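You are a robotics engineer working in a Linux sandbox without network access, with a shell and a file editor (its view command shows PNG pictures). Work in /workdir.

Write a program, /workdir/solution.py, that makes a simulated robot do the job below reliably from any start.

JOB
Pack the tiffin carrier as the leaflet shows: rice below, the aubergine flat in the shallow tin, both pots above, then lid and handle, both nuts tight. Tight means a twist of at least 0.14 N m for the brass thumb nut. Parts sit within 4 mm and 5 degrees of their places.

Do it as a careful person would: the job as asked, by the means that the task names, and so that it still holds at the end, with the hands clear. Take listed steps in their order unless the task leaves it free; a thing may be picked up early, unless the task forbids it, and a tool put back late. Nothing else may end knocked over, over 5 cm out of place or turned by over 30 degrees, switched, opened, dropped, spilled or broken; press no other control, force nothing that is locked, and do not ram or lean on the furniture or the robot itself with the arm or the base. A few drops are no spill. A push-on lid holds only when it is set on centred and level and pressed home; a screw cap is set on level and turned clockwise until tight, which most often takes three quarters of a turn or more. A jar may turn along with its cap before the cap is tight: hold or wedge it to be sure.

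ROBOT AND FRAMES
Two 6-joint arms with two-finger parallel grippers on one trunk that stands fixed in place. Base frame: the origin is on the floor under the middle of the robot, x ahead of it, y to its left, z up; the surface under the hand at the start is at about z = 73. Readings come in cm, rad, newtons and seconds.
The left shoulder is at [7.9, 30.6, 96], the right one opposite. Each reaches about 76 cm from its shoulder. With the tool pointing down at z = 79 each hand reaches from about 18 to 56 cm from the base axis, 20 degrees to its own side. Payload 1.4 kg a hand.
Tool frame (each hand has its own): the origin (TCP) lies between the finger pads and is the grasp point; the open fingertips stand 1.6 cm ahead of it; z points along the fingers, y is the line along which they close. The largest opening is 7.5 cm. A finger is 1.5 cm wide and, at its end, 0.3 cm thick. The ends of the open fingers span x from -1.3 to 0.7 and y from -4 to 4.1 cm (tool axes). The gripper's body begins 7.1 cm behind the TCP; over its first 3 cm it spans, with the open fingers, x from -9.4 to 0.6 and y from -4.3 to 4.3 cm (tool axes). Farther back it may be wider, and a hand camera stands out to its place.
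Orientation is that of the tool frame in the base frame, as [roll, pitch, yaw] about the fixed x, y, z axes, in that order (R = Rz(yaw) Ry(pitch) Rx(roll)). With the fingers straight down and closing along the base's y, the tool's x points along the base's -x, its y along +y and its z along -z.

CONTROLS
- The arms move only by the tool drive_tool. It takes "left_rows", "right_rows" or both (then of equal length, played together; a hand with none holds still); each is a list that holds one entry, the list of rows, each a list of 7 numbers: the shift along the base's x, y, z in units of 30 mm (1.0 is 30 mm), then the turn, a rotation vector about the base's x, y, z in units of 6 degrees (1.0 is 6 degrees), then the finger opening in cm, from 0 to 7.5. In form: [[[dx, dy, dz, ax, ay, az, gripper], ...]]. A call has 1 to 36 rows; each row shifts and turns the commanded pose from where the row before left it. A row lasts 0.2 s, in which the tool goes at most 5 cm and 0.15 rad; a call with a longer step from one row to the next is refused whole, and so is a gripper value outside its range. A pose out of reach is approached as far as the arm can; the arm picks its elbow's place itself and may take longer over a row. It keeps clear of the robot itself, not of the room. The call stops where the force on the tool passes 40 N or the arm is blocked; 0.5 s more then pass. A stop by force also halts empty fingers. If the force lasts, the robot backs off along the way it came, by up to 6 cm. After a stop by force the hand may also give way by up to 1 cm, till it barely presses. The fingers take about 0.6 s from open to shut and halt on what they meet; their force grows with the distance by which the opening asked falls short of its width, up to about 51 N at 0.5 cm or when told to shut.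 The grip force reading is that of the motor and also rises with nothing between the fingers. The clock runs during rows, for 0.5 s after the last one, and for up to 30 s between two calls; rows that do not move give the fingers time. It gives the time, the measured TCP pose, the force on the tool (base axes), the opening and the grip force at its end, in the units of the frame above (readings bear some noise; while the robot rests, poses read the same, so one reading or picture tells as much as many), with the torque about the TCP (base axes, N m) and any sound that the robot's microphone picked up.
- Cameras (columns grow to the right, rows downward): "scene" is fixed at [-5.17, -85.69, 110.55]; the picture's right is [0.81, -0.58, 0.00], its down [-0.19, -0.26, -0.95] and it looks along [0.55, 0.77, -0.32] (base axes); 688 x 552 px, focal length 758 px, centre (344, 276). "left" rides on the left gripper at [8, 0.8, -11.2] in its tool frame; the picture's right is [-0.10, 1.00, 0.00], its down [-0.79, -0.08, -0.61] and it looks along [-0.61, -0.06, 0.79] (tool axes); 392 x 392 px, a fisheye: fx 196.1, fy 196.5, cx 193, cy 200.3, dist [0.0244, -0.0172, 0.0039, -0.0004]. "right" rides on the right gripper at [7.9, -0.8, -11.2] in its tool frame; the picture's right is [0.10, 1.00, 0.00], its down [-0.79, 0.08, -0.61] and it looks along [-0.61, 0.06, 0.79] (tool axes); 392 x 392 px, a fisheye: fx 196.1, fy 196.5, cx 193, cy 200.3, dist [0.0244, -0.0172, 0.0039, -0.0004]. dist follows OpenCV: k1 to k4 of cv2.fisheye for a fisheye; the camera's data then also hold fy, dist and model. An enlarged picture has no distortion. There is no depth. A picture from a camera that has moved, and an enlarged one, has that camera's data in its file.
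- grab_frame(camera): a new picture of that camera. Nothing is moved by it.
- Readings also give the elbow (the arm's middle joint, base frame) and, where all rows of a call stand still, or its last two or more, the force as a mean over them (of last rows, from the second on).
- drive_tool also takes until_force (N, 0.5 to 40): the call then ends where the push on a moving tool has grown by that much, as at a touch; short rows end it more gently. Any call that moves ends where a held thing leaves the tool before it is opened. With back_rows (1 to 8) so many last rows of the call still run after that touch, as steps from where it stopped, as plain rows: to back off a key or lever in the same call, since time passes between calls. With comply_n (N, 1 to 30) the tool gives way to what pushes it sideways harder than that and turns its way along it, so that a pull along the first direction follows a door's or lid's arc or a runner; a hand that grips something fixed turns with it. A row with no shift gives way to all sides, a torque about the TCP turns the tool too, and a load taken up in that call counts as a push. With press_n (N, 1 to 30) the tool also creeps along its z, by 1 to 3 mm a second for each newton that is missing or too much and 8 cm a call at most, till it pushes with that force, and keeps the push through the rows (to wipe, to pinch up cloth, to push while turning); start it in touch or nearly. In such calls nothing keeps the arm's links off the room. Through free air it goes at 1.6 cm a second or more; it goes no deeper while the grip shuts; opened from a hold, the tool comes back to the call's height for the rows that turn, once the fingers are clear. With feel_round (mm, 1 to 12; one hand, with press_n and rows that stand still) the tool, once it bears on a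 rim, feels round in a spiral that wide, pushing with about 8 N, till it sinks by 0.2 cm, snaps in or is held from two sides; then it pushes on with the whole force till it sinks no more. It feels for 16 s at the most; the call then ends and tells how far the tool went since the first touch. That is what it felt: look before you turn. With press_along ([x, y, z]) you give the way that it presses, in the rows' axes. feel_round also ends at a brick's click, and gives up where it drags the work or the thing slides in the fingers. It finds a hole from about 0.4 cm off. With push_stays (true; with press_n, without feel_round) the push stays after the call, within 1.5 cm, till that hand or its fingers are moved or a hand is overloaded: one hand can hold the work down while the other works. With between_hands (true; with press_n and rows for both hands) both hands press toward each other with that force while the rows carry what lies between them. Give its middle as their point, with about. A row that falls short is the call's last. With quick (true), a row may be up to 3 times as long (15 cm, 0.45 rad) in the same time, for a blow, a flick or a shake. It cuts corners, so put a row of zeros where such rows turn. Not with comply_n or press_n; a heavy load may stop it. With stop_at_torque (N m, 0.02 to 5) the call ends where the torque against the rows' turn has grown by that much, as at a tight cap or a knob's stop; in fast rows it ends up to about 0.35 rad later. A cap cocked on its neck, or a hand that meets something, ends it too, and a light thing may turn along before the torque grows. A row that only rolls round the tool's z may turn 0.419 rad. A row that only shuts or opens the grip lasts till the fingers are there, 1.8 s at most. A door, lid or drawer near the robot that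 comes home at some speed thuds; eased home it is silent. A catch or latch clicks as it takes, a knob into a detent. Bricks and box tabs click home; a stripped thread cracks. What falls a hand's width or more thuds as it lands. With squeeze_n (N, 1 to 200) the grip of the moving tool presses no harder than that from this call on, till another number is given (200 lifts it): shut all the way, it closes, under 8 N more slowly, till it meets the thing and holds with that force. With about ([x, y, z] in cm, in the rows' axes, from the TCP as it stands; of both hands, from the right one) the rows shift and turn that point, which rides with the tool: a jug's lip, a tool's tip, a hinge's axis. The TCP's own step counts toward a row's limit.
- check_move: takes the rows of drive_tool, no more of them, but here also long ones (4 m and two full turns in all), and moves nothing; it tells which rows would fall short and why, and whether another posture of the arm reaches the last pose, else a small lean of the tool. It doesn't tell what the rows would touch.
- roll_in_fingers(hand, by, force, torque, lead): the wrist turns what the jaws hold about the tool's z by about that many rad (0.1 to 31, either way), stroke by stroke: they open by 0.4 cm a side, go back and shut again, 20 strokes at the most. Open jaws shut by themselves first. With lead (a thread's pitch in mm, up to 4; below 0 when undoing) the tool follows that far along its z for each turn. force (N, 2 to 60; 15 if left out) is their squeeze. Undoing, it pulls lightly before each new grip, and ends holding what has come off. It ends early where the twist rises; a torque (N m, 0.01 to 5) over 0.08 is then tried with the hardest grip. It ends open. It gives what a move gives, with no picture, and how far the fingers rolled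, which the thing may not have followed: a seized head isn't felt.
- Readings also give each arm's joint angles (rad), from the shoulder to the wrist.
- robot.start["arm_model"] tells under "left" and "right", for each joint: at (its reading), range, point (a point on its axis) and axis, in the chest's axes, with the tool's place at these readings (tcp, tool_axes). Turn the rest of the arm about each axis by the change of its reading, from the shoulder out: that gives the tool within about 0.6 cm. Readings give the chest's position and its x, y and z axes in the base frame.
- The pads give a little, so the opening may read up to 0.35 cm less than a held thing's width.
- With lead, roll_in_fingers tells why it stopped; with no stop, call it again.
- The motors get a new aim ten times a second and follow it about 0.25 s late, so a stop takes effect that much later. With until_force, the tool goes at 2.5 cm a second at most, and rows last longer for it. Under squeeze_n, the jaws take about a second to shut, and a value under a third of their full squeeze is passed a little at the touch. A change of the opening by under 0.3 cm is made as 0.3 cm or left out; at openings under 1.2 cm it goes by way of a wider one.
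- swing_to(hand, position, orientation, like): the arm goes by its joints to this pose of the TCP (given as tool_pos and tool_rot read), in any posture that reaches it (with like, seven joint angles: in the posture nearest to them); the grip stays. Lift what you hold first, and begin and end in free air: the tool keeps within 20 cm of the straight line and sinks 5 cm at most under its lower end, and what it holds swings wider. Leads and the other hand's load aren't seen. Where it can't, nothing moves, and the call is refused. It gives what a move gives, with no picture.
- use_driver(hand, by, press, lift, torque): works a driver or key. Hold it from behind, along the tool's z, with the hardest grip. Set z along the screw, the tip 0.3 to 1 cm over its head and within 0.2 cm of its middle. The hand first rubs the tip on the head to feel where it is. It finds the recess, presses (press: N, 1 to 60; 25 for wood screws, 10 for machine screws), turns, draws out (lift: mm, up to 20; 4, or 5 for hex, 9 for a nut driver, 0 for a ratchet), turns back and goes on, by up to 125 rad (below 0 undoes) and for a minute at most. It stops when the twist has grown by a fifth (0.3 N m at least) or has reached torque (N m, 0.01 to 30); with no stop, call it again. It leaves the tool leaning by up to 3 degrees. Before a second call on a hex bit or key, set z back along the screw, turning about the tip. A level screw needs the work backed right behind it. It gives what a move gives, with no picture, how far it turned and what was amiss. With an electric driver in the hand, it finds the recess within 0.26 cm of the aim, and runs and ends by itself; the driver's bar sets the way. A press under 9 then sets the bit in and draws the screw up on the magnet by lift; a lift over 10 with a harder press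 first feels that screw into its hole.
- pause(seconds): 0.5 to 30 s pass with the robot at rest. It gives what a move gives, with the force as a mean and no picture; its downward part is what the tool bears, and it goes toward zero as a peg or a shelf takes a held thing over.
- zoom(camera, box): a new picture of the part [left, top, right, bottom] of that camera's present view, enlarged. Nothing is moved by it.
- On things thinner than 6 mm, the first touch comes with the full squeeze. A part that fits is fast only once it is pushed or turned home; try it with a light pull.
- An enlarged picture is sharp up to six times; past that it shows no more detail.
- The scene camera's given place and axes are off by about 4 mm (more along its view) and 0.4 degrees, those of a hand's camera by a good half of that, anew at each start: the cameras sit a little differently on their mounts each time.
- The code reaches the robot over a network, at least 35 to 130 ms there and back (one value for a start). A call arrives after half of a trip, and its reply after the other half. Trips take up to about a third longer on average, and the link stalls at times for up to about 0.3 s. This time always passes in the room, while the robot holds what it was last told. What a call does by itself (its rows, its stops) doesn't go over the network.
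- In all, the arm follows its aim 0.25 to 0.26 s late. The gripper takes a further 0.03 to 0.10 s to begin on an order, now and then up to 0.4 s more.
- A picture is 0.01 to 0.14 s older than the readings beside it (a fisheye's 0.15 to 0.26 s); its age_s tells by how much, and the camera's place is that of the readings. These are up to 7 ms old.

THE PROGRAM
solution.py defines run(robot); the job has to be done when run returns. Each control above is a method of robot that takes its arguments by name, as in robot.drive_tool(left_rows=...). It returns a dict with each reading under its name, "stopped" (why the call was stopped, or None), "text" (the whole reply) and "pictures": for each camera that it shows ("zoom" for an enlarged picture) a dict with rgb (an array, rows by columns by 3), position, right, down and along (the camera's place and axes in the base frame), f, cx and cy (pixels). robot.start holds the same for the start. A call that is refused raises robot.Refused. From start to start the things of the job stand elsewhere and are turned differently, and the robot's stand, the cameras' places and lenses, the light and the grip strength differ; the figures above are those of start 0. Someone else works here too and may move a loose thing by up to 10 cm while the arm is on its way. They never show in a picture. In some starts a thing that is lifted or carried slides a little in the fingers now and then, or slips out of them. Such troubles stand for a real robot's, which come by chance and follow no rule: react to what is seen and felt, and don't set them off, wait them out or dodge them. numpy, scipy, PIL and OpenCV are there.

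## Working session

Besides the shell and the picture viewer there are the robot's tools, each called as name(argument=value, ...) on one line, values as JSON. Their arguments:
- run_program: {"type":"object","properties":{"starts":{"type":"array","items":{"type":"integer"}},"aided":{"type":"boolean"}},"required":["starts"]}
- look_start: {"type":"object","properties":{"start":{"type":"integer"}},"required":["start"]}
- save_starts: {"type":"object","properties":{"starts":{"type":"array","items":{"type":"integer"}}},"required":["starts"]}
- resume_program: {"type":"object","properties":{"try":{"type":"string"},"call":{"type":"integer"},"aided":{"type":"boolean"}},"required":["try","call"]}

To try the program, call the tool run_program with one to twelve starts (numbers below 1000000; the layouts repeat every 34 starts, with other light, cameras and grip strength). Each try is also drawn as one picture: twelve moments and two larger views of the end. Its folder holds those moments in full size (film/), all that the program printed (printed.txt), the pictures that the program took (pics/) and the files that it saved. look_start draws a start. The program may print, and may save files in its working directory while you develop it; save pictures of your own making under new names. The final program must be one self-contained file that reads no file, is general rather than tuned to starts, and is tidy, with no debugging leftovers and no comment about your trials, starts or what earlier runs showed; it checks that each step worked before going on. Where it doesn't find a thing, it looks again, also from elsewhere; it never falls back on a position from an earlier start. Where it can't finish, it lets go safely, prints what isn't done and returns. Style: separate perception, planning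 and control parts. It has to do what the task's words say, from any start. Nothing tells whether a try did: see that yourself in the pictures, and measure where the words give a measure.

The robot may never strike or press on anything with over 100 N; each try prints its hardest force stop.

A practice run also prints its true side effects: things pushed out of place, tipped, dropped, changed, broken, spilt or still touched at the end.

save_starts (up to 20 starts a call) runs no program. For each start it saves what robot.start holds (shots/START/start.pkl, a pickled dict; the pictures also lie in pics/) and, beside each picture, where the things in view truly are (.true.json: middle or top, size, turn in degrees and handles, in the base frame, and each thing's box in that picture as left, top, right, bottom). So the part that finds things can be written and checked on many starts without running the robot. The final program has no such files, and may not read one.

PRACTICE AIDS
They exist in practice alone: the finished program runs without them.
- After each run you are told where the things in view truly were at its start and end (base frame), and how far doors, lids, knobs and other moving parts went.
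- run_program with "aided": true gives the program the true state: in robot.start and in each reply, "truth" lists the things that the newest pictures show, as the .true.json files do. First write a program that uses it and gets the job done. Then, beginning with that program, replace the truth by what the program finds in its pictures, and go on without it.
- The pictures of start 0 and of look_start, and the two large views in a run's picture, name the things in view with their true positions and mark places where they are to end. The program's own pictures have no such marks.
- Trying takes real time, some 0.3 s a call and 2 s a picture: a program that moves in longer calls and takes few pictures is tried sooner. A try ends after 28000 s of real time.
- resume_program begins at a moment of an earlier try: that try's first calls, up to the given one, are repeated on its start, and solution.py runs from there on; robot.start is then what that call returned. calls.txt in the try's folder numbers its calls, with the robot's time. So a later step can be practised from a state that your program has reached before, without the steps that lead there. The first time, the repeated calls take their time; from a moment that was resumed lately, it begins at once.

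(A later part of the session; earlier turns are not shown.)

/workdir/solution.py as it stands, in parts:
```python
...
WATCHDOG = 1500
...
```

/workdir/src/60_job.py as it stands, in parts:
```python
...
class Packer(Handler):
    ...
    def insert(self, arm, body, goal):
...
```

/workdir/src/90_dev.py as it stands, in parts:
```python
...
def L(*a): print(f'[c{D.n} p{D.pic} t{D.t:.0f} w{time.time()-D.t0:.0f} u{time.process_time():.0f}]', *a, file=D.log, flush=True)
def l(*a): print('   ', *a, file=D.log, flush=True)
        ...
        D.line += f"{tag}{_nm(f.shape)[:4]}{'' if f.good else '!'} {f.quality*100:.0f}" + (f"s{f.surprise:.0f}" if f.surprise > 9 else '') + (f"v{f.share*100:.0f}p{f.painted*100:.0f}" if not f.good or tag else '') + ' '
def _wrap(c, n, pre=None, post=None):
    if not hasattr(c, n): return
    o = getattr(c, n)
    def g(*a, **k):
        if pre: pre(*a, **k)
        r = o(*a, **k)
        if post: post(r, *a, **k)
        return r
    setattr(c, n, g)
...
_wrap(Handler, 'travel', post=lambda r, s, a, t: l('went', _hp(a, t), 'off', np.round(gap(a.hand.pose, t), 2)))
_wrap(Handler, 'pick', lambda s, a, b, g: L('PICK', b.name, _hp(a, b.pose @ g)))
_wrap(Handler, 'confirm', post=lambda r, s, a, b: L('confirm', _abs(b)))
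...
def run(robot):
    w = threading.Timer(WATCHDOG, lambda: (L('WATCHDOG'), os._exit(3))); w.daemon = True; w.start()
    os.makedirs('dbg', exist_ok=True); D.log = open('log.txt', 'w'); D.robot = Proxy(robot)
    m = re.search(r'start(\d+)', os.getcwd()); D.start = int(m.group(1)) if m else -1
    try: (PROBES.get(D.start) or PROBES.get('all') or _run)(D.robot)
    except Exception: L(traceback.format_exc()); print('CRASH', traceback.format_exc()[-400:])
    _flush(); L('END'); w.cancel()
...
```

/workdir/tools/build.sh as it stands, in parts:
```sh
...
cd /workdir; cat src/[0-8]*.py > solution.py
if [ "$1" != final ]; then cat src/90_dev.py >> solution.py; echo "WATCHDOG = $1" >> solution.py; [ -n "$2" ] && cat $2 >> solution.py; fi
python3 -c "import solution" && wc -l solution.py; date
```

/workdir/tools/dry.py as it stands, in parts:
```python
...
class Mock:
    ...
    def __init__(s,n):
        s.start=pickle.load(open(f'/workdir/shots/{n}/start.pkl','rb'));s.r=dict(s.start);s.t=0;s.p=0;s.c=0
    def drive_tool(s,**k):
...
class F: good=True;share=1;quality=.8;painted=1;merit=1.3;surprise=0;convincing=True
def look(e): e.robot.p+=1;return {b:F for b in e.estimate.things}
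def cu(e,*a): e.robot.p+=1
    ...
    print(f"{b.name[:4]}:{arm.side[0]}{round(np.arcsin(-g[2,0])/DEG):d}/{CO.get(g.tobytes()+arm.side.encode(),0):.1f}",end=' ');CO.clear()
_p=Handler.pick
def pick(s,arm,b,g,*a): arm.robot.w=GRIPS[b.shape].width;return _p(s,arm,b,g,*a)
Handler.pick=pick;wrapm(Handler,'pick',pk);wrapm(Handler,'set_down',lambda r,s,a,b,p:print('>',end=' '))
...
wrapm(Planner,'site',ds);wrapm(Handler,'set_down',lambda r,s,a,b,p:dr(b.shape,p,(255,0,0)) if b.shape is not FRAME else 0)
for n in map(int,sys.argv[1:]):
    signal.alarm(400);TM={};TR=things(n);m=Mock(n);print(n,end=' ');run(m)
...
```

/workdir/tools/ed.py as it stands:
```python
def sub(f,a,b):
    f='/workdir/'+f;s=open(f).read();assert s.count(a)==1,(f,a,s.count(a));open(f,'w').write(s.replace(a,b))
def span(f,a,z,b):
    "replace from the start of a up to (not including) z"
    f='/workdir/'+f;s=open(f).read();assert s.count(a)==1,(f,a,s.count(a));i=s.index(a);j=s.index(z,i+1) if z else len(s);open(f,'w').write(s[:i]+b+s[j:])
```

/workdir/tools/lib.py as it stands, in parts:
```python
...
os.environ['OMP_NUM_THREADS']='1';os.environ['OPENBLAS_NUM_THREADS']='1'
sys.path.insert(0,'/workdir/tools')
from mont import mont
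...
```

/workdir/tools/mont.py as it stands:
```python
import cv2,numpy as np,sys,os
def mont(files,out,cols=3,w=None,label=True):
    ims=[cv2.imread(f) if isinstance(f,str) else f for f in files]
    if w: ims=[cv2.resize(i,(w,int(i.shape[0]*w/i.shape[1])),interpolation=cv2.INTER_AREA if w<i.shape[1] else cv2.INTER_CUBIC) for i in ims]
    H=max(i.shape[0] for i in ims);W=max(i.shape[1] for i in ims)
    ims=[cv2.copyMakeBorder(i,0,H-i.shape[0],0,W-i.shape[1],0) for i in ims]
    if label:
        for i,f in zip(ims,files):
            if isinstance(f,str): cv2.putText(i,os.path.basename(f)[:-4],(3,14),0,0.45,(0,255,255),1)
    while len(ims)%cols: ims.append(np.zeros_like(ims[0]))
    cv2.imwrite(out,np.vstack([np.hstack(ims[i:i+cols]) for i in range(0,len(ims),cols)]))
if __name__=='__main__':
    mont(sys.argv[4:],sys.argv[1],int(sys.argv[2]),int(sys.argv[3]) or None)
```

run_program(starts=[26,4,16,0,1,12,25,20], aided=true)

```text
start 26: the program ran to its end; ended at 94 s after 72 calls; force stops 0; side effects: none; picture: runs/009_start26/film.png
truly, at the start (base frame, cm): tiffin frame middle [46.3, -6.6, 82.8], turned -90.0 degrees; rice tin middle [51.9, 13.9, 76.6], turned -90.0 degrees; shallow tin middle [34.9, 12.0, 75.7], turned -90.0 degrees; deep tin middle [51.6, -26.6, 76.6], turned -90.0 degrees; golden aubergine round middle [35.6, 25.8, 75.6], turned 25.0 degrees; golden aubergine round middle [38.7, 33.9, 74.7], turned 4.0 degrees; golden aubergine round middle [46.1, 27.6, 75.6], turned 110.0 degrees; dal pot middle [58.7, -45.1, 75.9], turned -159.0 degrees; chutney pot middle [29.4, -46.6, 75.6], turned -147.0 degrees; tiffin lid middle [27.9, -22.9, 75.5], turned 131.0 degrees; handle bar middle [25.1, 11.6, 76.7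], turned -94.0 degrees; brass thumb nut middle [39.7, -44.8, 75.0], turned -79.0 degrees; brass thumb nut middle [26.8, -38.5, 75.0], turned -107.0 degrees; green styling board middle [41.3, -6.5, 73.6], turned -90.0 degrees; long platter middle [38.1, 27.7, 74.5], turned -90.0 degrees
truly, at the end (base frame, cm): tiffin frame middle [31.7, -8.8, 82.8], turned -60.0 degrees; rice tin middle [51.9, 13.9, 76.6], turned -90.0 degrees; shallow tin middle [34.9, 12.0, 75.7], turned -90.0 degrees; deep tin middle [51.6, -26.6, 76.6], turned -90.0 degrees; golden aubergine round middle [35.6, 25.8, 75.6], turned 25.0 degrees; golden aubergine round middle [38.7, 33.9, 74.7], turned 4.0 degrees; golden aubergine round middle [46.1, 27.6, 75.6], turned 110.0 degrees; dal pot middle [58.7, -45.1, 75.9], turned -159.0 degrees; chutney pot middle [29.4, -46.6, 75.6], turned -147.0 degrees; tiffin lid middle [27.9, -22.9, 75.5], turned 131.0 degrees; handle bar middle [25.1, 11.6, 76.7], turned -94.0 degrees; brass thumb nut middle [39.7, -44.8, 75.0], turned -79.0 degrees; brass thumb nut middle [26.8, -38.5, 75.0], turned -107.0 degrees; green styling board middle [41.3, -6.5, 73.6], turned -90.0 degrees; long platter middle [38.1, 27.7, 74.5], turned -90.0 degrees; tiffin leaflet middle [74.8, -9.6, 86.3], turned -98.0 degrees
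CRASH ist
    if step(*arguments):
       ~~~~^^^^^^^^^^^^
  File "solution.py", line 1974, in pack
    self.pick(arm, body, move.grip, 0.8 if self.on_carrier(body) else 2.5)
    ~~~~~~~~~^^^^^^^^^^^^^^^^^^^^^^^^^^^^^^^^^^^^^^^^^^^^^^^^^^^^^^^^^^^^^
  File "solution.py", line 2097, in g
    if pre: pre(*a, **k)
            ~~~^^^^^^^^^
TypeError: <lambda>() takes 4 positional arguments but 5 were given

start 4: the program ran to its end; ended at 152 s after 118 calls; force stops 0; side effects: none; picture: runs/009_start4/film.png
truly, at the start (base frame, cm): tiffin frame middle [51.2, 2.2, 82.8], turned -91.0 degrees; rice tin middle [56.9, 22.6, 76.6], turned -91.0 degrees; shallow tin middle [39.8, 20.8, 75.7], turned -91.0 degrees; deep tin middle [56.5, -17.9, 76.6], turned -91.0 degrees; golden aubergine round middle [28.7, 28.6, 75.0], turned -101.0 degrees; golden aubergine round middle [43.0, 36.4, 75.6], turned 9.0 degrees; golden aubergine round middle [51.0, 36.4, 75.6], turned 109.0 degrees; dal pot middle [63.3, -36.6, 75.9], turned 163.0 degrees; chutney pot middle [40.7, -28.4, 75.9], turned -39.0 degrees; tiffin lid middle [39.0, -15.2, 75.5], turned -91.0 degrees; handle bar middle [35.7, 2.3, 76.7], turned -91.0 degrees; brass thumb nut middle [29.6, -17.5, 75.0], turned -155.0 degrees; brass thumb nut middle [30.3, -34.5, 75.0], turned -6.0 degrees; long platter middle [43.0, 36.5, 74.5], turned -91.0 degrees; green styling board middle [46.2, 2.2, 73.6], turned -91.0 degrees; red towel middle [62.1, 52.8, 75.5], its own corners [[71.4, 45.6, 73.1], [60.7, 54.8, 73.1], [57.1, 46.2, 73.1], [70.1, 57.3, 73.1]], 21% lying open
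truly, at the end (base frame, cm): tiffin frame middle [34.1, -4.7, 82.8], turned -60.0 degrees; rice tin middle [56.9, 22.6, 76.6], turned -91.0 degrees; shallow tin middle [39.8, 20.8, 75.7], turned -91.0 degrees; deep tin middle [56.5, -17.9, 76.6], turned -91.0 degrees; golden aubergine round middle [28.7, 28.6, 75.0], turned -101.0 degrees; golden aubergine round middle [43.0, 36.4, 75.6], turned 9.0 degrees; golden aubergine round middle [51.0, 36.4, 75.6], turned 109.0 degrees; dal pot middle [63.3, -36.6, 75.9], turned 163.0 degrees; chutney pot middle [40.7, -28.4, 75.9], turned -39.0 degrees; tiffin lid middle [38.9, -45.3, 74.3], turned -149.0 degrees; handle bar middle [30.6, 16.0, 76.7], turned -91.0 degrees; brass thumb nut middle [29.6, -17.5, 75.0], turned -155.0 degrees; brass thumb nut middle [30.3, -34.5, 75.0], turned -6.0 degrees; green styling board middle [46.2, 2.2, 73.6], turned -91.0 degrees; long platter middle [43.0, 36.5, 74.5], turned -91.0 degrees
CRASH ist
    if step(*arguments):
       ~~~~^^^^^^^^^^^^
  File "solution.py", line 1974, in pack
    self.pick(arm, body, move.grip, 0.8 if self.on_carrier(body) else 2.5)
    ~~~~~~~~~^^^^^^^^^^^^^^^^^^^^^^^^^^^^^^^^^^^^^^^^^^^^^^^^^^^^^^^^^^^^^
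  File "solution.py", line 2097, in g
    if pre: pre(*a, **k)
            ~~~^^^^^^^^^
TypeError: <lambda>() takes 4 positional arguments but 5 were given

start 16: the program ran to its end; ended at 194 s after 134 calls; force stops 0; side effects: none; picture: runs/009_start16/film.png
truly, at the start (base frame, cm): tiffin frame middle [52.4, -2.4, 82.8], turned 94.0 degrees; rice tin middle [51.8, 18.5, 76.6], turned -90.0 degrees; shallow tin middle [34.8, 16.5, 75.7], turned -90.0 degrees; deep tin middle [51.8, -22.0, 76.6], turned -90.0 degrees; golden aubergine round middle [28.7, 38.1, 74.8], turned -126.0 degrees; golden aubergine round middle [29.1, 29.5, 75.6], turned 59.0 degrees; golden aubergine round middle [51.7, 30.6, 75.4], turned 92.0 degrees; dal pot middle [55.7, -35.8, 75.9], turned 103.0 degrees; chutney pot middle [43.7, -39.8, 75.9], turned 157.0 degrees; tiffin lid middle [34.3, -19.5, 75.5], turned -90.0 degrees; handle bar middle [26.1, -2.9, 76.7], turned 86.0 degrees; brass thumb nut middle [25.5, -34.3, 75.0], turned -95.0 degrees; brass thumb nut middle [35.9, -38.4, 75.0], turned 106.0 degrees; green styling board middle [41.3, -2.0, 73.6], turned -90.0 degrees; long platter middle [37.8, 32.2, 74.5], turned -90.0 degrees
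truly, at the end (base frame, cm): tiffin frame middle [31.6, -4.1, 82.8], turned 122.0 degrees; rice tin middle [51.8, 18.5, 76.6], turned -90.0 degrees; shallow tin middle [34.8, 16.5, 75.7], turned -90.0 degrees; deep tin middle [51.8, -22.0, 76.6], turned -90.0 degrees; golden aubergine round middle [28.7, 38.1, 74.8], turned -126.0 degrees; golden aubergine round middle [29.1, 29.5, 75.6], turned 59.0 degrees; golden aubergine round middle [51.7, 30.6, 75.4], turned 92.0 degrees; dal pot middle [55.7, -35.8, 75.9], turned 103.0 degrees; chutney pot middle [43.7, -39.8, 75.9], turned 157.0 degrees; tiffin lid middle [34.3, -19.5, 75.5], turned -90.0 degrees; handle bar middle [31.8, -47.1, 75.5], turned 30.0 degrees; brass thumb nut middle [25.5, -34.3, 75.0], turned -95.0 degrees; brass thumb nut middle [35.9, -38.4, 75.0], turned 106.0 degrees; green styling board middle [41.3, -2.0, 73.6], turned -90.0 degrees; long platter middle [37.8, 32.2, 74.5], turned -90.0 degrees; tiffin leaflet middle [75.8, -7.5, 86.3], turned -87.0 degrees
CRASH ist
    if step(*arguments):
       ~~~~^^^^^^^^^^^^
  File "solution.py", line 1974, in pack
    self.pick(arm, body, move.grip, 0.8 if self.on_carrier(body) else 2.5)
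    ~~~~~~~~~^^^^^^^^^^^^^^^^^^^^^^^^^^^^^^^^^^^^^^^^^^^^^^^^^^^^^^^^^^^^^
  File "solution.py", line 2097, in g
    if pre: pre(*a, **k)
            ~~~^^^^^^^^^
TypeError: <lambda>() takes 4 positional arguments but 5 were given

start 0: the program ran to its end; ended at 149 s after 104 calls; force stops 0; side effects: none; picture: runs/009_start0/film.png
truly, at the start (base frame, cm): tiffin frame middle [46.3, -7.0, 82.8], turned -90.0 degrees; rice tin middle [51.8, 13.5, 76.6], turned -90.0 degrees; shallow tin middle [34.8, 11.5, 75.7], turned -90.0 degrees; deep tin middle [51.8, -27.0, 76.6], turned -90.0 degrees; golden aubergine round middle [37.3, 30.4, 75.6], turned 106.0 degrees; golden aubergine round middle [23.9, 7.7, 75.0], turned -149.0 degrees; golden aubergine round middle [45.9, 27.2, 75.6], turned 110.0 degrees; dal pot middle [50.5, -45.2, 75.9], turned -111.0 degrees; chutney pot middle [36.7, -47.8, 75.4], turned -48.0 degrees; tiffin lid middle [35.2, -33.3, 75.5], turned 0.0 degrees; handle bar middle [24.6, -8.5, 76.7], turned 87.0 degrees; brass thumb nut middle [24.7, -23.7, 75.0], turned 75.0 degrees; brass thumb nut middle [25.4, -35.5, 75.0], turned 18.0 degrees; long platter middle [37.8, 27.2, 74.5], turned -90.0 degrees; green styling board middle [41.3, -7.0, 73.6], turned -90.0 degrees; red towel middle [57.1, 42.8, 75.5], its own corners [[66.4, 35.6, 73.1], [55.7, 44.8, 73.1], [52.1, 36.2, 73.1], [65.2, 47.2, 73.1]], 21% lying open
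truly, at the end (base frame, cm): tiffin frame middle [31.9, -6.6, 82.8], turned 1.0 degrees; rice tin middle [51.8, 13.5, 76.6], turned -90.0 degrees; shallow tin middle [34.8, 11.5, 75.7], turned -90.0 degrees; deep tin middle [51.8, -27.0, 76.6], turned -90.0 degrees; golden aubergine round middle [37.3, 30.4, 75.6], turned 106.0 degrees; golden aubergine round middle [23.9, 7.7, 75.0], turned -149.0 degrees; golden aubergine round middle [45.9, 27.2, 75.6], turned 110.0 degrees; dal pot middle [50.5, -45.2, 75.9], turned -111.0 degrees; chutney pot middle [36.7, -47.8, 75.4], turned -48.0 degrees; tiffin lid middle [35.2, -33.3, 75.5], turned 0.0 degrees; handle bar middle [33.0, -42.6, 76.7], turned 1.0 degrees; brass thumb nut middle [24.7, -23.7, 75.0], turned 75.0 degrees; brass thumb nut middle [25.4, -35.5, 75.0], turned 18.0 degrees; green styling board middle [41.3, -7.0, 73.6], turned -90.0 degrees; long platter middle [37.8, 27.2, 74.5], turned -90.0 degrees; tiffin leaflet middle [75.8, -14.3, 86.3], turned -79.0 degrees
CRASH ist
    if step(*arguments):
       ~~~~^^^^^^^^^^^^
  File "solution.py", line 1974, in pack
    self.pick(arm, body, move.grip, 0.8 if self.on_carrier(body) else 2.5)
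    ~~~~~~~~~^^^^^^^^^^^^^^^^^^^^^^^^^^^^^^^^^^^^^^^^^^^^^^^^^^^^^^^^^^^^^
  File "solution.py", line 2097, in g
    if pre: pre(*a, **k)
            ~~~^^^^^^^^^
TypeError: <lambda>() takes 4 positional arguments but 5 were given

start 1: the program ran to its end; ended at 133 s after 102 calls; force stops 0; side effects: none; picture: runs/009_start1/film.png
truly, at the start (base frame, cm): tiffin frame middle [56.3, 8.0, 82.8], turned -90.0 degrees; rice tin middle [61.8, 28.5, 76.6], turned -90.0 degrees; shallow tin middle [37.3, 25.5, 75.7], turned 46.0 degrees; deep tin middle [61.8, -12.0, 76.6], turned -90.0 degrees; golden aubergine round middle [34.8, 45.5, 75.5], turned -146.0 degrees; golden aubergine round middle [47.5, 44.8, 75.6], turned -90.0 degrees; golden aubergine round middle [55.9, 42.2, 75.6], turned 110.0 degrees; dal pot middle [65.0, -34.8, 74.7], turned 7.0 degrees; chutney pot middle [47.9, -25.4, 75.9], turned -164.0 degrees; tiffin lid middle [44.3, -9.5, 75.5], turned -90.0 degrees; handle bar middle [38.2, 6.0, 76.7], turned -123.0 degrees; brass thumb nut middle [36.8, -24.8, 75.0], turned -16.0 degrees; brass thumb nut middle [54.4, -24.6, 75.0], turned -178.0 degrees; long platter middle [47.8, 42.2, 74.5], turned -90.0 degrees; dish cloth middle [7.9, -77.9, 91.1], its own corners [[23.2, -61.8, 91.1], [-7.1, -62.6, 91.1], [-6.8, -93.0, 91.1], [23.4, -92.2, 91.1]], 100% lying open
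truly, at the end (base frame, cm): tiffin frame middle [39.5, 11.3, 82.8], turned -120.0 degrees; rice tin middle [61.8, 28.5, 76.6], turned -90.0 degrees; shallow tin middle [37.3, 25.5, 75.7], turned 46.0 degrees; deep tin middle [61.8, -12.0, 76.6], turned -90.0 degrees; golden aubergine round middle [34.8, 45.5, 75.5], turned -146.0 degrees; golden aubergine round middle [47.5, 44.8, 75.6], turned -90.0 degrees; golden aubergine round middle [55.9, 42.2, 75.6], turned 110.0 degrees; dal pot middle [65.0, -34.8, 74.7], turned 7.0 degrees; chutney pot middle [47.9, -25.4, 75.9], turned -164.0 degrees; tiffin lid middle [44.3, -9.5, 75.5], turned -90.0 degrees; handle bar middle [48.4, 28.4, 76.7], turned -60.0 degrees; brass thumb nut middle [36.8, -24.8, 75.0], turned -16.0 degrees; brass thumb nut middle [54.4, -24.6, 75.0], turned -178.0 degrees; green styling board middle [51.3, 8.0, 73.6], turned -90.0 degrees; long platter middle [47.8, 42.2, 74.5], turned -90.0 degrees; tiffin leaflet middle [82.3, 14.3, 86.3], turned -90.0 degrees
CRASH ist
    if step(*arguments):
       ~~~~^^^^^^^^^^^^
  File "solution.py", line 1974, in pack
    self.pick(arm, body, move.grip, 0.8 if self.on_carrier(body) else 2.5)
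    ~~~~~~~~~^^^^^^^^^^^^^^^^^^^^^^^^^^^^^^^^^^^^^^^^^^^^^^^^^^^^^^^^^^^^^
  File "solution.py", line 2097, in g
    if pre: pre(*a, **k)
            ~~~^^^^^^^^^
TypeError: <lambda>() takes 4 positional arguments but 5 were given

start 12: the program ran to its end; ended at 108 s after 90 calls; force stops 0; side effects: none; picture: runs/009_start12/film.png
truly, at the start (base frame, cm): tiffin frame middle [51.3, 3.0, 82.8], turned -90.0 degrees; rice tin middle [56.8, 23.5, 76.6], turned -90.0 degrees; shallow tin middle [39.8, 21.5, 75.7], turned -90.0 degrees; deep tin middle [56.8, -17.0, 76.6], turned -90.0 degrees; golden aubergine round middle [34.7, 41.8, 75.3], turned -173.0 degrees; golden aubergine round middle [43.0, 42.2, 75.1], turned -7.0 degrees; golden aubergine round middle [50.8, 37.2, 75.6], turned 110.0 degrees; dal pot middle [64.2, -33.5, 75.9], turned 49.0 degrees; chutney pot middle [39.6, -36.8, 75.7], turned 42.0 degrees; tiffin lid middle [39.3, -14.5, 75.5], turned -90.0 degrees; handle bar middle [29.0, 16.6, 76.7], turned -90.0 degrees; brass thumb nut middle [52.5, -37.8, 73.8], turned -153.0 degrees; brass thumb nut middle [28.9, -13.1, 75.0], turned -116.0 degrees; long platter middle [42.8, 37.2, 74.5], turned -90.0 degrees; green styling board middle [46.3, 3.0, 73.6], turned -90.0 degrees; red towel middle [62.1, 52.8, 75.5], its own corners [[71.4, 45.6, 73.1], [60.7, 54.8, 73.1], [57.1, 46.2, 73.1], [70.1, 57.3, 73.1]], 21% lying open
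truly, at the end (base frame, cm): tiffin frame middle [34.1, 1.2, 82.8], turned -90.0 degrees; rice tin middle [56.8, 23.5, 76.6], turned -90.0 degrees; shallow tin middle [39.8, 21.5, 75.7], turned -90.0 degrees; deep tin middle [56.8, -17.0, 76.6], turned -90.0 degrees; golden aubergine round middle [34.7, 41.8, 75.3], turned -173.0 degrees; golden aubergine round middle [43.0, 42.2, 75.1], turned -7.0 degrees; golden aubergine round middle [50.8, 37.2, 75.6], turned 110.0 degrees; dal pot middle [64.2, -33.5, 75.9], turned 49.0 degrees; chutney pot middle [39.6, -36.8, 75.7], turned 42.0 degrees; tiffin lid middle [39.3, -14.5, 75.5], turned -90.0 degrees; handle bar middle [29.0, 16.6, 76.7], turned -90.0 degrees; brass thumb nut middle [52.5, -37.8, 73.8], turned -153.0 degrees; brass thumb nut middle [28.9, -13.1, 75.0], turned -116.0 degrees; green styling board middle [46.3, 3.0, 73.6], turned -90.0 degrees; long platter middle [42.8, 37.2, 74.5], turned -90.0 degrees
CRASH ist
    if step(*arguments):
       ~~~~^^^^^^^^^^^^
  File "solution.py", line 1974, in pack
    self.pick(arm, body, move.grip, 0.8 if self.on_carrier(body) else 2.5)
    ~~~~~~~~~^^^^^^^^^^^^^^^^^^^^^^^^^^^^^^^^^^^^^^^^^^^^^^^^^^^^^^^^^^^^^
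  File "solution.py", line 2097, in g
    if pre: pre(*a, **k)
            ~~~^^^^^^^^^
TypeError: <lambda>() takes 4 positional arguments but 5 were given

start 25: the program ran to its end; ended at 133 s after 96 calls; force stops 0; side effects: none; picture: runs/009_start25/film.png
truly, at the start (base frame, cm): tiffin frame middle [46.3, -7.0, 82.8], turned -90.0 degrees; rice tin middle [51.8, 13.5, 76.6], turned -90.0 degrees; shallow tin middle [34.8, 11.5, 75.7], turned -90.0 degrees; deep tin middle [51.8, -27.0, 76.6], turned -90.0 degrees; golden aubergine round middle [26.2, 30.3, 75.6], turned -138.0 degrees; golden aubergine round middle [36.3, 34.2, 74.5], turned -157.0 degrees; golden aubergine round middle [51.6, 26.5, 75.4], turned 4.0 degrees; dal pot middle [57.3, -41.3, 75.9], turned -40.0 degrees; chutney pot middle [28.8, -44.1, 75.9], turned 107.0 degrees; tiffin lid middle [34.3, -24.5, 75.5], turned -90.0 degrees; handle bar middle [30.8, -7.0, 76.7], turned -90.0 degrees; brass thumb nut middle [43.7, -43.9, 75.0], turned -11.0 degrees; brass thumb nut middle [24.6, -27.9, 75.0], turned -151.0 degrees; green styling board middle [41.3, -7.0, 73.6], turned -90.0 degrees; long platter middle [37.8, 27.2, 74.5], turned -90.0 degrees
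truly, at the end (base frame, cm): tiffin frame middle [29.2, -6.4, 82.8], turned -58.0 degrees; rice tin middle [51.8, 13.5, 76.6], turned -90.0 degrees; shallow tin middle [34.8, 11.5, 75.7], turned -90.0 degrees; deep tin middle [51.8, -27.0, 76.6], turned -90.0 degrees; golden aubergine round middle [26.2, 30.3, 75.6], turned -138.0 degrees; golden aubergine round middle [36.3, 34.2, 74.5], turned -157.0 degrees; golden aubergine round middle [51.6, 26.5, 75.4], turned 4.0 degrees; dal pot middle [57.3, -41.3, 75.9], turned -40.0 degrees; chutney pot middle [28.8, -44.1, 75.9], turned 107.0 degrees; tiffin lid middle [34.3, -24.5, 75.5], turned -90.0 degrees; handle bar middle [31.1, -37.3, 76.7], turned 122.0 degrees; brass thumb nut middle [43.7, -43.9, 75.0], turned -11.0 degrees; brass thumb nut middle [24.6, -27.9, 75.0], turned -151.0 degrees; green styling board middle [41.3, -7.0, 73.6], turned -90.0 degrees; long platter middle [37.8, 27.2, 74.5], turned -90.0 degrees; tiffin leaflet middle [76.2, -6.1, 86.3], turned -97.0 degrees
CRASH ist
    if step(*arguments):
       ~~~~^^^^^^^^^^^^
  File "solution.py", line 1974, in pack
    self.pick(arm, body, move.grip, 0.8 if self.on_carrier(body) else 2.5)
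    ~~~~~~~~~^^^^^^^^^^^^^^^^^^^^^^^^^^^^^^^^^^^^^^^^^^^^^^^^^^^^^^^^^^^^^
  File "solution.py", line 2097, in g
    if pre: pre(*a, **k)
            ~~~^^^^^^^^^
TypeError: <lambda>() takes 4 positional arguments but 5 were given

start 20: the program ran to its end; ended at 148 s after 106 calls; force stops 0; side effects: none; picture: runs/009_start20/film.png
truly, at the start (base frame, cm): tiffin frame middle [46.3, -2.0, 82.8], turned -90.0 degrees; rice tin middle [51.8, 18.5, 76.6], turned -90.0 degrees; shallow tin middle [34.8, 16.5, 75.7], turned -90.0 degrees; deep tin middle [51.8, -22.0, 76.6], turned -90.0 degrees; golden aubergine round middle [24.8, 38.9, 74.5], turned -168.0 degrees; golden aubergine round middle [36.6, 37.2, 75.1], turned 132.0 degrees; golden aubergine round middle [48.9, 31.8, 75.6], turned 175.0 degrees; dal pot middle [53.8, -44.8, 74.7], turned 44.0 degrees; chutney pot middle [45.7, -35.9, 75.9], turned 157.0 degrees; tiffin lid middle [34.3, -19.5, 75.5], turned -90.0 degrees; handle bar middle [30.8, -2.0, 76.7], turned -90.0 degrees; brass thumb nut middle [42.5, -42.3, 73.9], turned 1.0 degrees; brass thumb nut middle [25.8, -31.5, 75.0], turned 33.0 degrees; long platter middle [37.8, 32.2, 74.5], turned -90.0 degrees; green styling board middle [41.3, -2.0, 73.6], turned -90.0 degrees; red towel middle [57.1, 47.8, 75.5], its own corners [[66.4, 40.6, 73.1], [55.7, 49.8, 73.1], [52.1, 41.2, 73.1], [65.2, 52.2, 73.1]], 21% lying open
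truly, at the end (base frame, cm): tiffin frame middle [34.2, -3.8, 82.8], turned -58.0 degrees; rice tin middle [51.8, 18.5, 76.6], turned -90.0 degrees; shallow tin middle [34.8, 16.5, 75.7], turned -90.0 degrees; deep tin middle [51.8, -22.0, 76.6], turned -90.0 degrees; golden aubergine round middle [24.8, 38.9, 74.5], turned -168.0 degrees; golden aubergine round middle [36.6, 37.2, 75.1], turned 132.0 degrees; golden aubergine round middle [48.9, 31.8, 75.6], turned 175.0 degrees; dal pot middle [53.8, -44.8, 74.7], turned 44.0 degrees; chutney pot middle [45.7, -35.9, 75.9], turned 157.0 degrees; tiffin lid middle [34.3, -19.5, 75.5], turned -90.0 degrees; handle bar middle [31.7, -47.0, 75.5], turned -149.0 degrees; brass thumb nut middle [42.5, -42.3, 73.9], turned 1.0 degrees; green styling board middle [41.3, -2.0, 73.6], turned -90.0 degrees; long platter middle [37.8, 32.2, 74.5], turned -90.0 degrees; tiffin leaflet middle [73.4, 0.5, 86.3], turned -85.0 degrees
CRASH ist
    if step(*arguments):
       ~~~~^^^^^^^^^^^^
  File "solution.py", line 1974, in pack
    self.pick(arm, body, move.grip, 0.8 if self.on_carrier(body) else 2.5)
    ~~~~~~~~~^^^^^^^^^^^^^^^^^^^^^^^^^^^^^^^^^^^^^^^^^^^^^^^^^^^^^^^^^^^^^
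  File "solution.py", line 2097, in g
    if pre: pre(*a, **k)
            ~~~^^^^^^^^^
TypeError: <lambda>() takes 4 positional arguments but 5 were given
```

```bash
cd /workdir; python3 - <<'E'
import sys;sys.path.insert(0,'/workdir/tools')
from ed import *
f='src/90_dev.py'
sub(f,"        if pre: pre(*a, **k)\n","        if pre: _safe(pre, *a, **k)\n")
sub(f,"        if post: post(r, *a, **k)\n","        if post: _safe(post, r, *a, **k)\n")
sub(f,"def _wrap(c","def _safe(f, *a, **k):\n    try: f(*a, **k)\n    except Exception as e: l('HOOK', repr(e)[:80])\ndef _wrap(c")
sub(f,"lambda s, a, b, g: L('PICK'","lambda s, a, b, g, *x: L('PICK'")
sub(f,"traceback.format_exc()[-400:]","traceback.format_exc()[-100:]")
f='tools/dry.py'
sub(f,"for n in map(int,sys.argv[1:]):","""if os.environ.get('DEV'):
    exec(open('/workdir/src/90_dev.py').read());WATCHDOG=999
    if os.environ['DEV']!='1':exec(open('/workdir/'+os.environ['DEV']).read())
for n in map(int,sys.argv[1:]):
    os.makedirs(f'/tmp/dry/start{n}',exist_ok=True);os.chdir(f'/tmp/dry/start{n}')""")
sub(f,"    w=0\n","    w=0\n    def roll_in_fingers(s,**k): return dict(s.r,text='tight',stopped=None)\n    def pause(s,**k): return s.r\n")
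sub(f,"s.r=dict(s.start);s.t=0","s.r=dict(s.start);s.r.pop('pictures');s.t=0")
E
cat tools/summ.py | head -8; DEV=probes/nut1.py timeout 300 python3 tools/dry.py 26; grep -h HOOK /tmp/dry/start26/log.txt | sort | uniq -c; for s in 26 4 16 0 1 12 25 20; do tail -1 runs/009_start$s/log.txt; grep SETB runs/009_start$s/log.txt; done; tools/lg 9 16 30 | head -40 | cut -c1-420;  tools/lg 9 25 70 | head -9
```

```text
import json,glob,pickle,sys
def things(s):
    T={}
    for c in ['scene','left','right']:
        for t in json.load(open(f'shots/{s}/pics/000_{c}.true.json'))['things']:
            T[(t['name'],tuple(t['centre']))]=t
    return list(T.values())
if __name__=='__main__':
[c72 p39 t94 w187 u15] END
[c118 p57 t152 w309 u19] END
[c134 p70 t194 w356 u26] END
[c104 p55 t149 w288 u19] END
[c102 p51 t133 w264 u18] END
[c90 p53 t108 w217 u19] END
[c96 p50 t133 w257 u17] END
[c106 p54 t148 w291 u19] END

[c34 p23] discover right frame [52.1 -1.3 82.9] t0 err[-.3 1.1 .1] T0; round [58.9 -36.5 74.1] t33 err[7.2 -67.1 -1.3] T8; deep [52. -21. 76.5] t0 err[.2 1. -.1] T0; chutney [43.9 -39.4 75.9] t0 err[.
[c34 p23] discover right | missing ['platter', 'dal', 'nut']; went right [34. -4. 99.5] hd30 ln32 room0.80 off [.31 .01]
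[c36 p24] discover right | missing ['platter', 'dal', 'nut']; went right [27. -30. 100.] hd0 ln-0 room0.19 off [.42 .03]; went left [22. 40. 99.5] hd30 ln15 room0.36 off [.28 .03]
[c41 p27] discover left platter [37.1 32.5 74.5] t0 err[-.7 .3 -.] T0 | missing ['dal', 'nut']; went left [46. 40. 99.5] hd0 ln32 room0.77 off [.48 .01]
[c43 p28] discover left | missing ['dal', 'nut']; went left [27. 30. 100.] hd0 ln-0 room0.18 off [.75 .03]; went right [28. -40. 99.5] hd-60 ln15 room0.40 off [.38 .03]
[c48 p31] discover right nut [25.4 -34.3 74.9] t0 err[-.1 -. -.1] T0 | missing ['dal']; went right [46. -40. 99.5] hd0 ln32 room0.78 off [.25 .03]
[c50 p32] discover right | missing ['dal']; went right [27. -30. 100.] hd0 ln-0 room0.18 off [.32 .03]; went left [22. 10. 99.5] hd-30 ln15 room0.42 off [.58 .02]
[c54 p34] discover left | missing ['dal']; went left [27. 30. 100.] hd0 ln-0 room0.17 off [.2 .03]; went right [22. -16. 99.5] hd30 ln15 room0.40 off [.24 .01]
[c58 p36] discover right | missing ['dal']; went right [27. -30. 100.] hd0 ln-0 room0.18 off [.14 .02]; went left [46. 16. 99.5] hd-30 ln32 room0.76 off [.32 .02]
[c62 p38] discover left | missing ['dal']; went left [27. 30. 100.] hd0 ln-0 room0.17 off [.7 .03]; went right [46. -16. 99.5] hd-0 ln32 room0.74 off [.34 .02]
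[c66 p40] discover right | missing ['dal']; went right [27. -30. 100.] hd0 ln-0 room0.18 off [.57 .03]; went left [34. 22. 99.5] hd30 ln32 room0.57 off [.6 .02]
[c70 p42] discover left | missing ['dal']; went left [27. 30. 100.] hd0 ln-0 room0.17 off [.51 .03]; went right [34. -22. 99.5] hd-30 ln32 room0.57 off [.42 .02]
[c74 p44] discover right | missing ['dal']; went right [40. -10. 99.5] hd60 ln32 room0.71 off [.29 .03]
[c76 p45] discover right | missing ['dal']; went right [27. -30. 100.] hd0 ln-0 room0.18 off [.3 .02]; went left [28. 40. 99.5] hd60 ln15 room0.38 off [.32 .03]
[c80 p47] discover left | missing ['dal']; went left [52. 34. 99.5] hd30 ln32 room0.63 off [.23 .02]
[c82 p48] discover left | missing ['dal']; went left [27. 30. 100.] hd0 ln-0 room0.17 off [.44 .02]; went right [28. -46. 99.5] hd0 ln15 room0.39 off [.44 .02]
[c86 p50] discover right | missing ['dal']; went right [52. -34. 99.5] hd-30 ln32 room0.65 off [.45 .02]
[c89 p52] discover right dal [55.9 -34.9 75.8] t0 err[.2 .9 -.1] T0 | missing ['round']
[c89 p52] discover right | missing []
[c89 p52] SITE (array([31.1 , -3.42]), 121) ['handle']
[c89 p52] STEP clear_away []
[c89 p52] PICK handle right [25.3 -2.6 78.8] hd87 ln-0 room0.88; went left [26. 25. 99.5] hd-80 ln55 room0.14 off [.25 .03]; went right [25.3 -2.6 83.3] hd87 ln-0 room0.73 off [.38 .02]; s(0.5) .21/1.1
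[c95 p55] confirm bar [25.4 -2.3 76.8] t0 err[-.7 .6 .1] T0; s(0.5) 1.22/1.6 .18/0.7
[c98 p57] confirm bar [25.3 -2.4 76.7] t1 err[-.8 .5 .] T0; s(0.15) .40/1.8 .13/0.2; s(0.06) .19/0.7 .10/0.3 .03/0.4; grip right .0 -> 1.46 30.1
[c104 p57] SET DOWN handle [31.95 -46.77 72.91]; went right [31.8 -46.9 79.4] hd31 ln0 room0.94 off [.52 .01]
[c107 p59] obs bar [32.1 -46.6 77.5] t2 err[.2 .4 -.2] T2; s(0.25) .69/1.8 .11/0.3
[c109 p59] release bar [31.9 -46.8 75.3] t0 err[. .2 -2.4] T2
[c113 p61] confirm bar [31.9 -46.8 75.4] t1 err[.1 .3 -.1] T0
[c113 p61] STEP move_frame []
[c113 p61] PICK frame right [52. -8.7 89.1] hd5 ln22 room0.52; went right [52. -8.7 93.6] hd5 ln22 room0.32 off [.51 .01]; s(0.5) .27/0.8
[c117 p63] confirm frame [51.7 -1.4 82.9] t0 err[-.7 1. .1] T0; s(0.5) .26/1.4
[c119 p65] confirm frame [51.7 -1.4 82.9] t0 err[-.7 1. .1] T0; s(0.15) .26/1.4 .09/1.3; s(0.06) .15/1.4 .03/0.4; grip right .0 -> .54 49.7
[c124 p65] SET DOWN frame [31.1 -3.42 74.12]; went right [34.6 -10. 90.9] hd32 ln22 room0.92 off [.59 .02]
[c128 p68] obs frame [31.5 -4.3 84.8] t2 err[-.7 .6 .3] T2; s(0.25) 1.34/2.2 .12/0.3
[c130 p68] release frame [31.3 -3.1 83.1] t1 err[-.9 1.8 -1.4] T2
[c134 p70] confirm frame [31.1 -3.2 82.8] t0 err[-.5 .9 .] T0
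[c134 p70] STEP pack ['rice']
[c134 p70] Traceback (most recent call last):; File "solution.py", line 2151, in run; try: (PROBES.get(D.start) or PROBES.get('all') or _run)(D.robot); ~~~~~~~~~~~~~~~~~~~~~~~~~~~~~~~~~~~~~~~~~~~~~~~~~~^^^^^^^^^; File "solution.py", line 2177, in _nut; if sh in (RICE_TIN, SHALLOW_TIN, DEEP_TIN, LID, BAR, NUT): p.persist(p.pack, sh, g); ~~~~~~~~~^^^^^^^^^^^^^^^; File "solution.py", line 2098, in g; r = o(*a, **k); Fil
[c134 p70] END

[c73 p40] discover right | missing ['nut']
[c74 p41] confirm bar [32.2 -37. 76.6] t2 err[1.1 .3 -.1] T0
[c74 p41] STEP move_frame []
[c74 p41] PICK frame right [46.8 -13.8 89.1] hd1 ln22 room0.77; went right [46.8 -13.8 93.6] hd1 ln22 room0.61 off [.16 .01]; s(0.5) .12/0.8
[c78 p43] confirm frame [47.1 -6.4 82.9] t0 err[.8 .6 .1] T0; s(0.5) .21/1.1
[c80 p45] confirm frame [47.1 -6.4 82.9] t0 err[.8 .6 .1] T0; s(0.15) .19/1.1 .04/1.1; s(0.06) .08/1.0 .12/1.0 .18/0.7; grip right .0 -> .54 58.4
[c86 p45] SET DOWN frame [30.13 -6.04 74.15]; went right [33.7 -12.5 91.] hd30 ln22 room0.85 off [.47 .01]
[c90 p48] obs frame [30.4 -6.7 84.8] t2 err[.7 .4 .2] T2; s(0.25) 1.17/2.2 .23/0.4Traceback (most recent call last):
  File "/workdir/tools/dry.py", line 73, in <module>
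    signal.alarm(400);TM={};TR=things(n);m=Mock(n);print(n,end=' ');run(m)
                               ~~~~~~^^^
  File "/workdir/tools/summ.py", line 5, in things
    for t in json.load(open(f'shots/{s}/pics/000_{c}.true.json'))['things']:
                       ~~~~^^^^^^^^^^^^^^^^^^^^^^^^^^^^^^^^^^^^^
FileNotFoundError: [Errno 2] No such file or directory: 'shots/26/pics/000_scene.true.json'
grep: /tmp/dry/start26/log.txt: No such file or directory
```

```bash
cd /workdir; sed -i "s#open(f'shots/#open(f'/workdir/shots/#" tools/summ.py; DEV=probes/nut1.py timeout 300 python3 tools/dry.py 26; grep -h HOOK /tmp/dry/start26/log.txt | sort | uniq -c; for s in 26 4 16 0 1 12 25 20; do echo $s: $(grep -h '^ *p[0-9]* ?' runs/009_start$s/log.txt | tr -s ' ' | tr '\n' ' '); done
```

```text
26 CRASH }
                 ^^^^^^^^^^^^
TypeError: unsupported operand type(s) for +=: 'function' and 'int'

| 8s 3c 0p 
26: p8 ?roun 83v100p100 ?dal! 27v90p37 ?chut! 43s11v50p6 p9 ?roun 90v100p99 ?dal! 37s25v31p59 ?chut! 56s25v46p3 p10 ?roun 84v100p100 ?dal! 28v89p35 ?chut! 38s12v90p5 p11 ?lid! 32v100p97 ?fram! 35v82p98 ?shal 67s11v100p92 ?rice! 40v100p16 ?deep! 38s12v100p84 p12 ?lid! 34v100p99 ?rice 80v96p89 ?fram! 28v74p93 ?deep 76v96p12 p13 ?bar 76v100p98 p14 ?lid! 12s14v100p98 ?fram 86v69p100 ?deep! 26v83p87 p15 ?lid! 16v100p100 p18 ?dal 71v100p100 ?chut! 75v100p0 p19 ?nut 75v100p98 p20 ?deep 79v100p83 ?lid! 31v100p98 p21 ?lid 87v82p100 p22 ?nut 83v100p92 p29 ?chut 54v100p99
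4: p8 ?roun 86v100p100 ?dal! 42v64p28 ?chut! 50v58p2 p9 ?roun 86v100p100 ?dal! 24v73p70 ?chut! 33v89p2 p10 ?lid! 27v100p100 ?fram! 29v71p100 ?shal 76v100p88 ?rice 44s15v100p31 ?deep! 38s15v100p78 p11 ?fram 68v100p100 ?lid! 35v100p100 ?rice! 19v100p18 ?deep! 23s20v100p75 p12 ?rice 74v100p100 ?lid 43s23v100p100 ?deep 72v100p0 p13 ?bar! 31v100p100 p14 ?bar! 32v94p100 p15 ?lid! 21v90p100 p16 ?lid! 20v97p100 p19 ?chut 59v100p100 ?dal! 68v100p0 ?roun! 75v100p0 p20 ?roun 43v100p100 ?dal 66v100p100 p21 ?lid 89v100p100 ?deep! 15v90p68 p22 ?deep 78v100p97 ?bar! 30v100p94 p23 ?nut 67v100p83 ?roun! 38s10v100p14 p24 ?bar 80v100p100 p26 ?chut 67v100p100 ?roun! 69v100p2 p27 ?nut 68v100p99 ?roun! 35v100p28 p30 ?roun 77v100p100
16: p8 ?roun 83v100p96 ?dal! 51s21v100p33 ?chut! 44s11v90p4 p9 ?roun 86v100p100 ?dal! 21s27v100p68 ?chut! 29v100p2 p10 ?lid! 38s11v100p96 ?fram 42s16v66p95 ?shal 75v100p82 ?rice! 31s14v100p35 ?deep! 36s30v100p75 p11 ?rice 60v100p100 ?lid 42s23v100p100 ?deep 54v100p0 ?fram! 24s9v68p100 p12 ?bar 77s10v100p100 p13 ?lid! 29v100p100 ?fram 86v69p100 ?deep! 24v100p80 p16 ?chut 57v100p100 ?dal! 70v100p0 ?roun! 81v100p16 p17 ?dal 64v97p100 ?roun 68v96p100 p18 ?lid 68s14v100p100 ?fram! 36v87p100 ?rice! 36v100p46 ?deep! 33v100p71 p19 ?nut 72v100p91 p20 ?deep 59v98p91 ?rice 53s12v98p0 ?fram! 34v65p98 p21 ?fram 79s25v100p100 ?rice! 40v100p6 p22 ?rice! 27v97p49 p23 ?rice! 17v88p58 p27 ?nut! 41v100p100 ?dal! 30v95p46 p31 ?nut 86v100p68 p52 ?dal 71v100p99 ?roun 61v100p100
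0: p8 ?roun 87v100p100 ?dal! 53s22v52p48 ?chut! 47s12v70p0 p9 ?roun 79v100p100 ?dal! 32s15v100p57 ?chut! 49s30v100p5 p10 ?roun 87v100p100 ?dal! 46s11v70p35 ?chut! 44v79p0 p11 ?lid! 40v100p98 ?fram 45v68p96 ?shal 77v100p86 ?rice! 40s19v100p29 ?deep! 36s26v100p77 p12 ?lid! 25s11v100p99 ?rice 80v97p95 ?deep 77v97p4 ?fram! 15s10v65p98 p13 ?lid! 15s13v100p98 ?fram 86v69p100 ?deep! 18s9v100p92 p14 ?bar 74v100p100 p15 ?lid! 18v100p100 p18 ?dal 77v100p100 ?chut! 66v100p0 p19 ?lid 92v100p90 ?deep! 12v93p62 p20 ?deep 77v100p94 p21 ?chut 64s9v100p100 p23 ?nut! 24v79p100 p29 ?nut! 73v100p16 p31 ?dal 63v100p100 p36 ?nut 74v100p82 p37 ?nut 80v100p75
1: p8 ?roun 87v100p100 ?dal! 31s22v53p68 ?chut! 43v64p0 p9 ?roun 83v100p100 ?dal! 40v57p27 ?chut! 48s10v51p1 p10 ?fram 77s23v100p100 ?lid! 34v100p98 ?shal! 35v100p83 ?rice! 27v100p21 ?deep! 28s9v100p77 ?bar! 23v100p100 p11 ?lid! 24v100p100 ?rice 78v86p92 ?deep 72v86p8 ?shal 42s34v90p11 p12 ?lid! 33v100p100 ?shal 69s9v98p85 ?deep! 33s16v93p92 p13 ?bar! 22v95p50 p14 ?roun 90v91p100 ?nut 44v100p100 ?dal! 43s15v81p29 ?chut! 58s54v82p0 p15 ?lid! 16v74p82 p16 ?lid! 16v88p99 p19 ?chut 72v100p99 ?dal! 69v100p0 p20 ?dal 77v100p100 p21 ?lid 79s10v100p100 ?fram 43v69p100 ?shal! 35v98p99 ?rice! 13s19v94p46 ?deep! 16s16v100p75 p22 ?nut 77v100p93 p23 ?deep 81s10v100p91 ?rice 76s10v100p7 ?fram! 25s10v68p99 ?shal! 39s21v100p97 p24 ?rice! 17s18v100p33 ?fram 83s13v70p100 ?shal! 37s15v100p81 p25 ?bar 86s21v100p100 p26 ?rice! 13v89p61 p33 ?nut 75v100p84
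12: p8 ?roun 87v100p100 ?dal! 34v62p62 ?chut! 42v71p4 p9 ?fram 81s9v100p100 ?lid! 38v100p100 ?shal! 38v100p79 ?rice! 27s10v100p24 ?deep! 23s19v100p70 p10 ?lid! 39v100p100 ?shal 79v100p87 ?rice! 36s25v97p26 ?deep! 40s53v100p74 p11 ?rice 82v100p100 ?lid 47s27v100p100 ?deep 78v100p0 p12 ?nut 60v100p92 ?roun 85v100p100 ?dal! 39s9v79p36 p13 ?nut 43s12v100p100 ?roun 83s10v100p99 ?dal! 40v81p23 ?chut! 48s11v81p5 p14 ?bar! 30v99p100 p15 ?bar! 28v91p100 p16 ?lid! 20s11v96p100 p17 ?lid! 18v100p93 p18 ?lid! 22v96p95 p21 ?dal 73v100p100 ?chut! 76v100p0 p22 ?lid 92v100p100 ?deep! 19v94p53 p23 ?nut 80v100p92 p24 ?deep 84v100p73 ?bar! 29v100p92 p25 ?nut 77v100p80 p26 ?chut 74v100p100 p27 ?bar! 29v100p98 p30 ?bar! 22v100p100 p31 ?bar! 27v96p100 p33 ?bar 43v96p75 p34 ?bar! 23v100p100 p36 ?bar! 31v100p100 p39 ?bar! 35v100p100 p43 ?bar 78s27v100p100
25: p8 ?roun 85v100p100 ?dal! 32v95p22 ?chut! 31v96p2 p9 ?roun 73v94p100 ?dal! 27v91p70 ?chut! 25v87p5 p10 ?lid! 28s10v100p100 ?fram! 35v81p100 ?shal 69s20v100p80 ?rice! 40v100p40 ?deep! 41s13v100p70 p11 ?rice 82v100p100 ?lid! 38v100p100 ?deep 78v100p0 ?fram! 20s9v72p100 p12 ?lid! 32s9v100p98 ?fram 85v69p100 ?deep! 27v87p70 p13 ?bar 79v100p100 p14 ?lid! 21v100p98 p15 ?chut! 25v100p70 p16 ?lid! 17v100p100 p19 ?chut 75v100p100 ?dal! 70v100p0 ?roun! 78v100p4 p20 ?lid 88v100p100 ?deep! 11v97p60 p21 ?dal 77v100p100 ?roun 44v100p97 p22 ?nut 79v100p99 p23 ?deep 81v100p70 p27 ?roun 87v100p98 p31 ?nut 72v100p65 p40 ?nut! 86v100p43
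20: p8 ?roun 82v100p100 ?dal! 22s10v100p77 ?chut! 29v100p3 p9 ?roun 89v100p100 ?dal! 44s25v100p16 ?chut! 45s24v100p3 p10 ?lid! 40s10v100p100 ?fram 45s10v68p100 ?shal 75v100p94 ?rice 42s9v100p13 ?deep! 41s11v100p93 p11 ?rice 77v100p100 ?lid! 37v100p99 ?deep 76v100p0 ?fram! 29v69p100 p12 ?lid 42s9v100p100 ?fram 85v69p100 ?deep! 28v100p90 p13 ?bar 80s9v100p100 p14 ?lid! 17v95p100 p15 ?lid! 18v100p100 p18 ?chut 73v100p100 ?roun! 60v100p14 ?dal! 70v100p0 p19 ?roun 55v100p100 ?dal 80v100p100 p20 ?lid 89v100p100 ?deep! 9v100p66 p21 ?deep 81v100p95 p22 ?nut 77s10v100p100 ?roun! 22v100p50 p26 ?roun 93v100p84 p30 ?nut! 88v100p49 p36 ?nut 76v100p89
```

```bash
cd /workdir; sed -i 's/_p=Handler.pick/_pk0=Handler.pick/; s/return _p(s,arm/return _pk0(s,arm/; s/e.robot.p+=1/m.p+=1/g; s/arm.robot.w=/m.w=/' tools/dry.py;  DEV=probes/nut1.py timeout 300 python3 tools/dry.py 26; grep -h HOOK /tmp/dry/start26/log.txt | sort | uniq -c; cd runs; python3 ../tools/mont.py ../pics/m.jpg 4 400 009_start16/dbg/{015,017,027}.jpg 009_start12/dbg/{014,027}.jpg 009_start0/dbg/029.jpg 009_start25/dbg/040.jpg 009_start20/dbg/030.jpg
```

```text
26 site (32, -8, 120) [] fram:r11/0.0 > rice:l22/1.8 shal:l22/1.4 deep:r11/1.2 lid:r11/1.5 hand:l22/1.2 nut:r0/1.9 nut:r0/2.2 | 266s 129c 162p 
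    169     HOOK AttributeError("type object 'F' has no attribute 'spread'")
```

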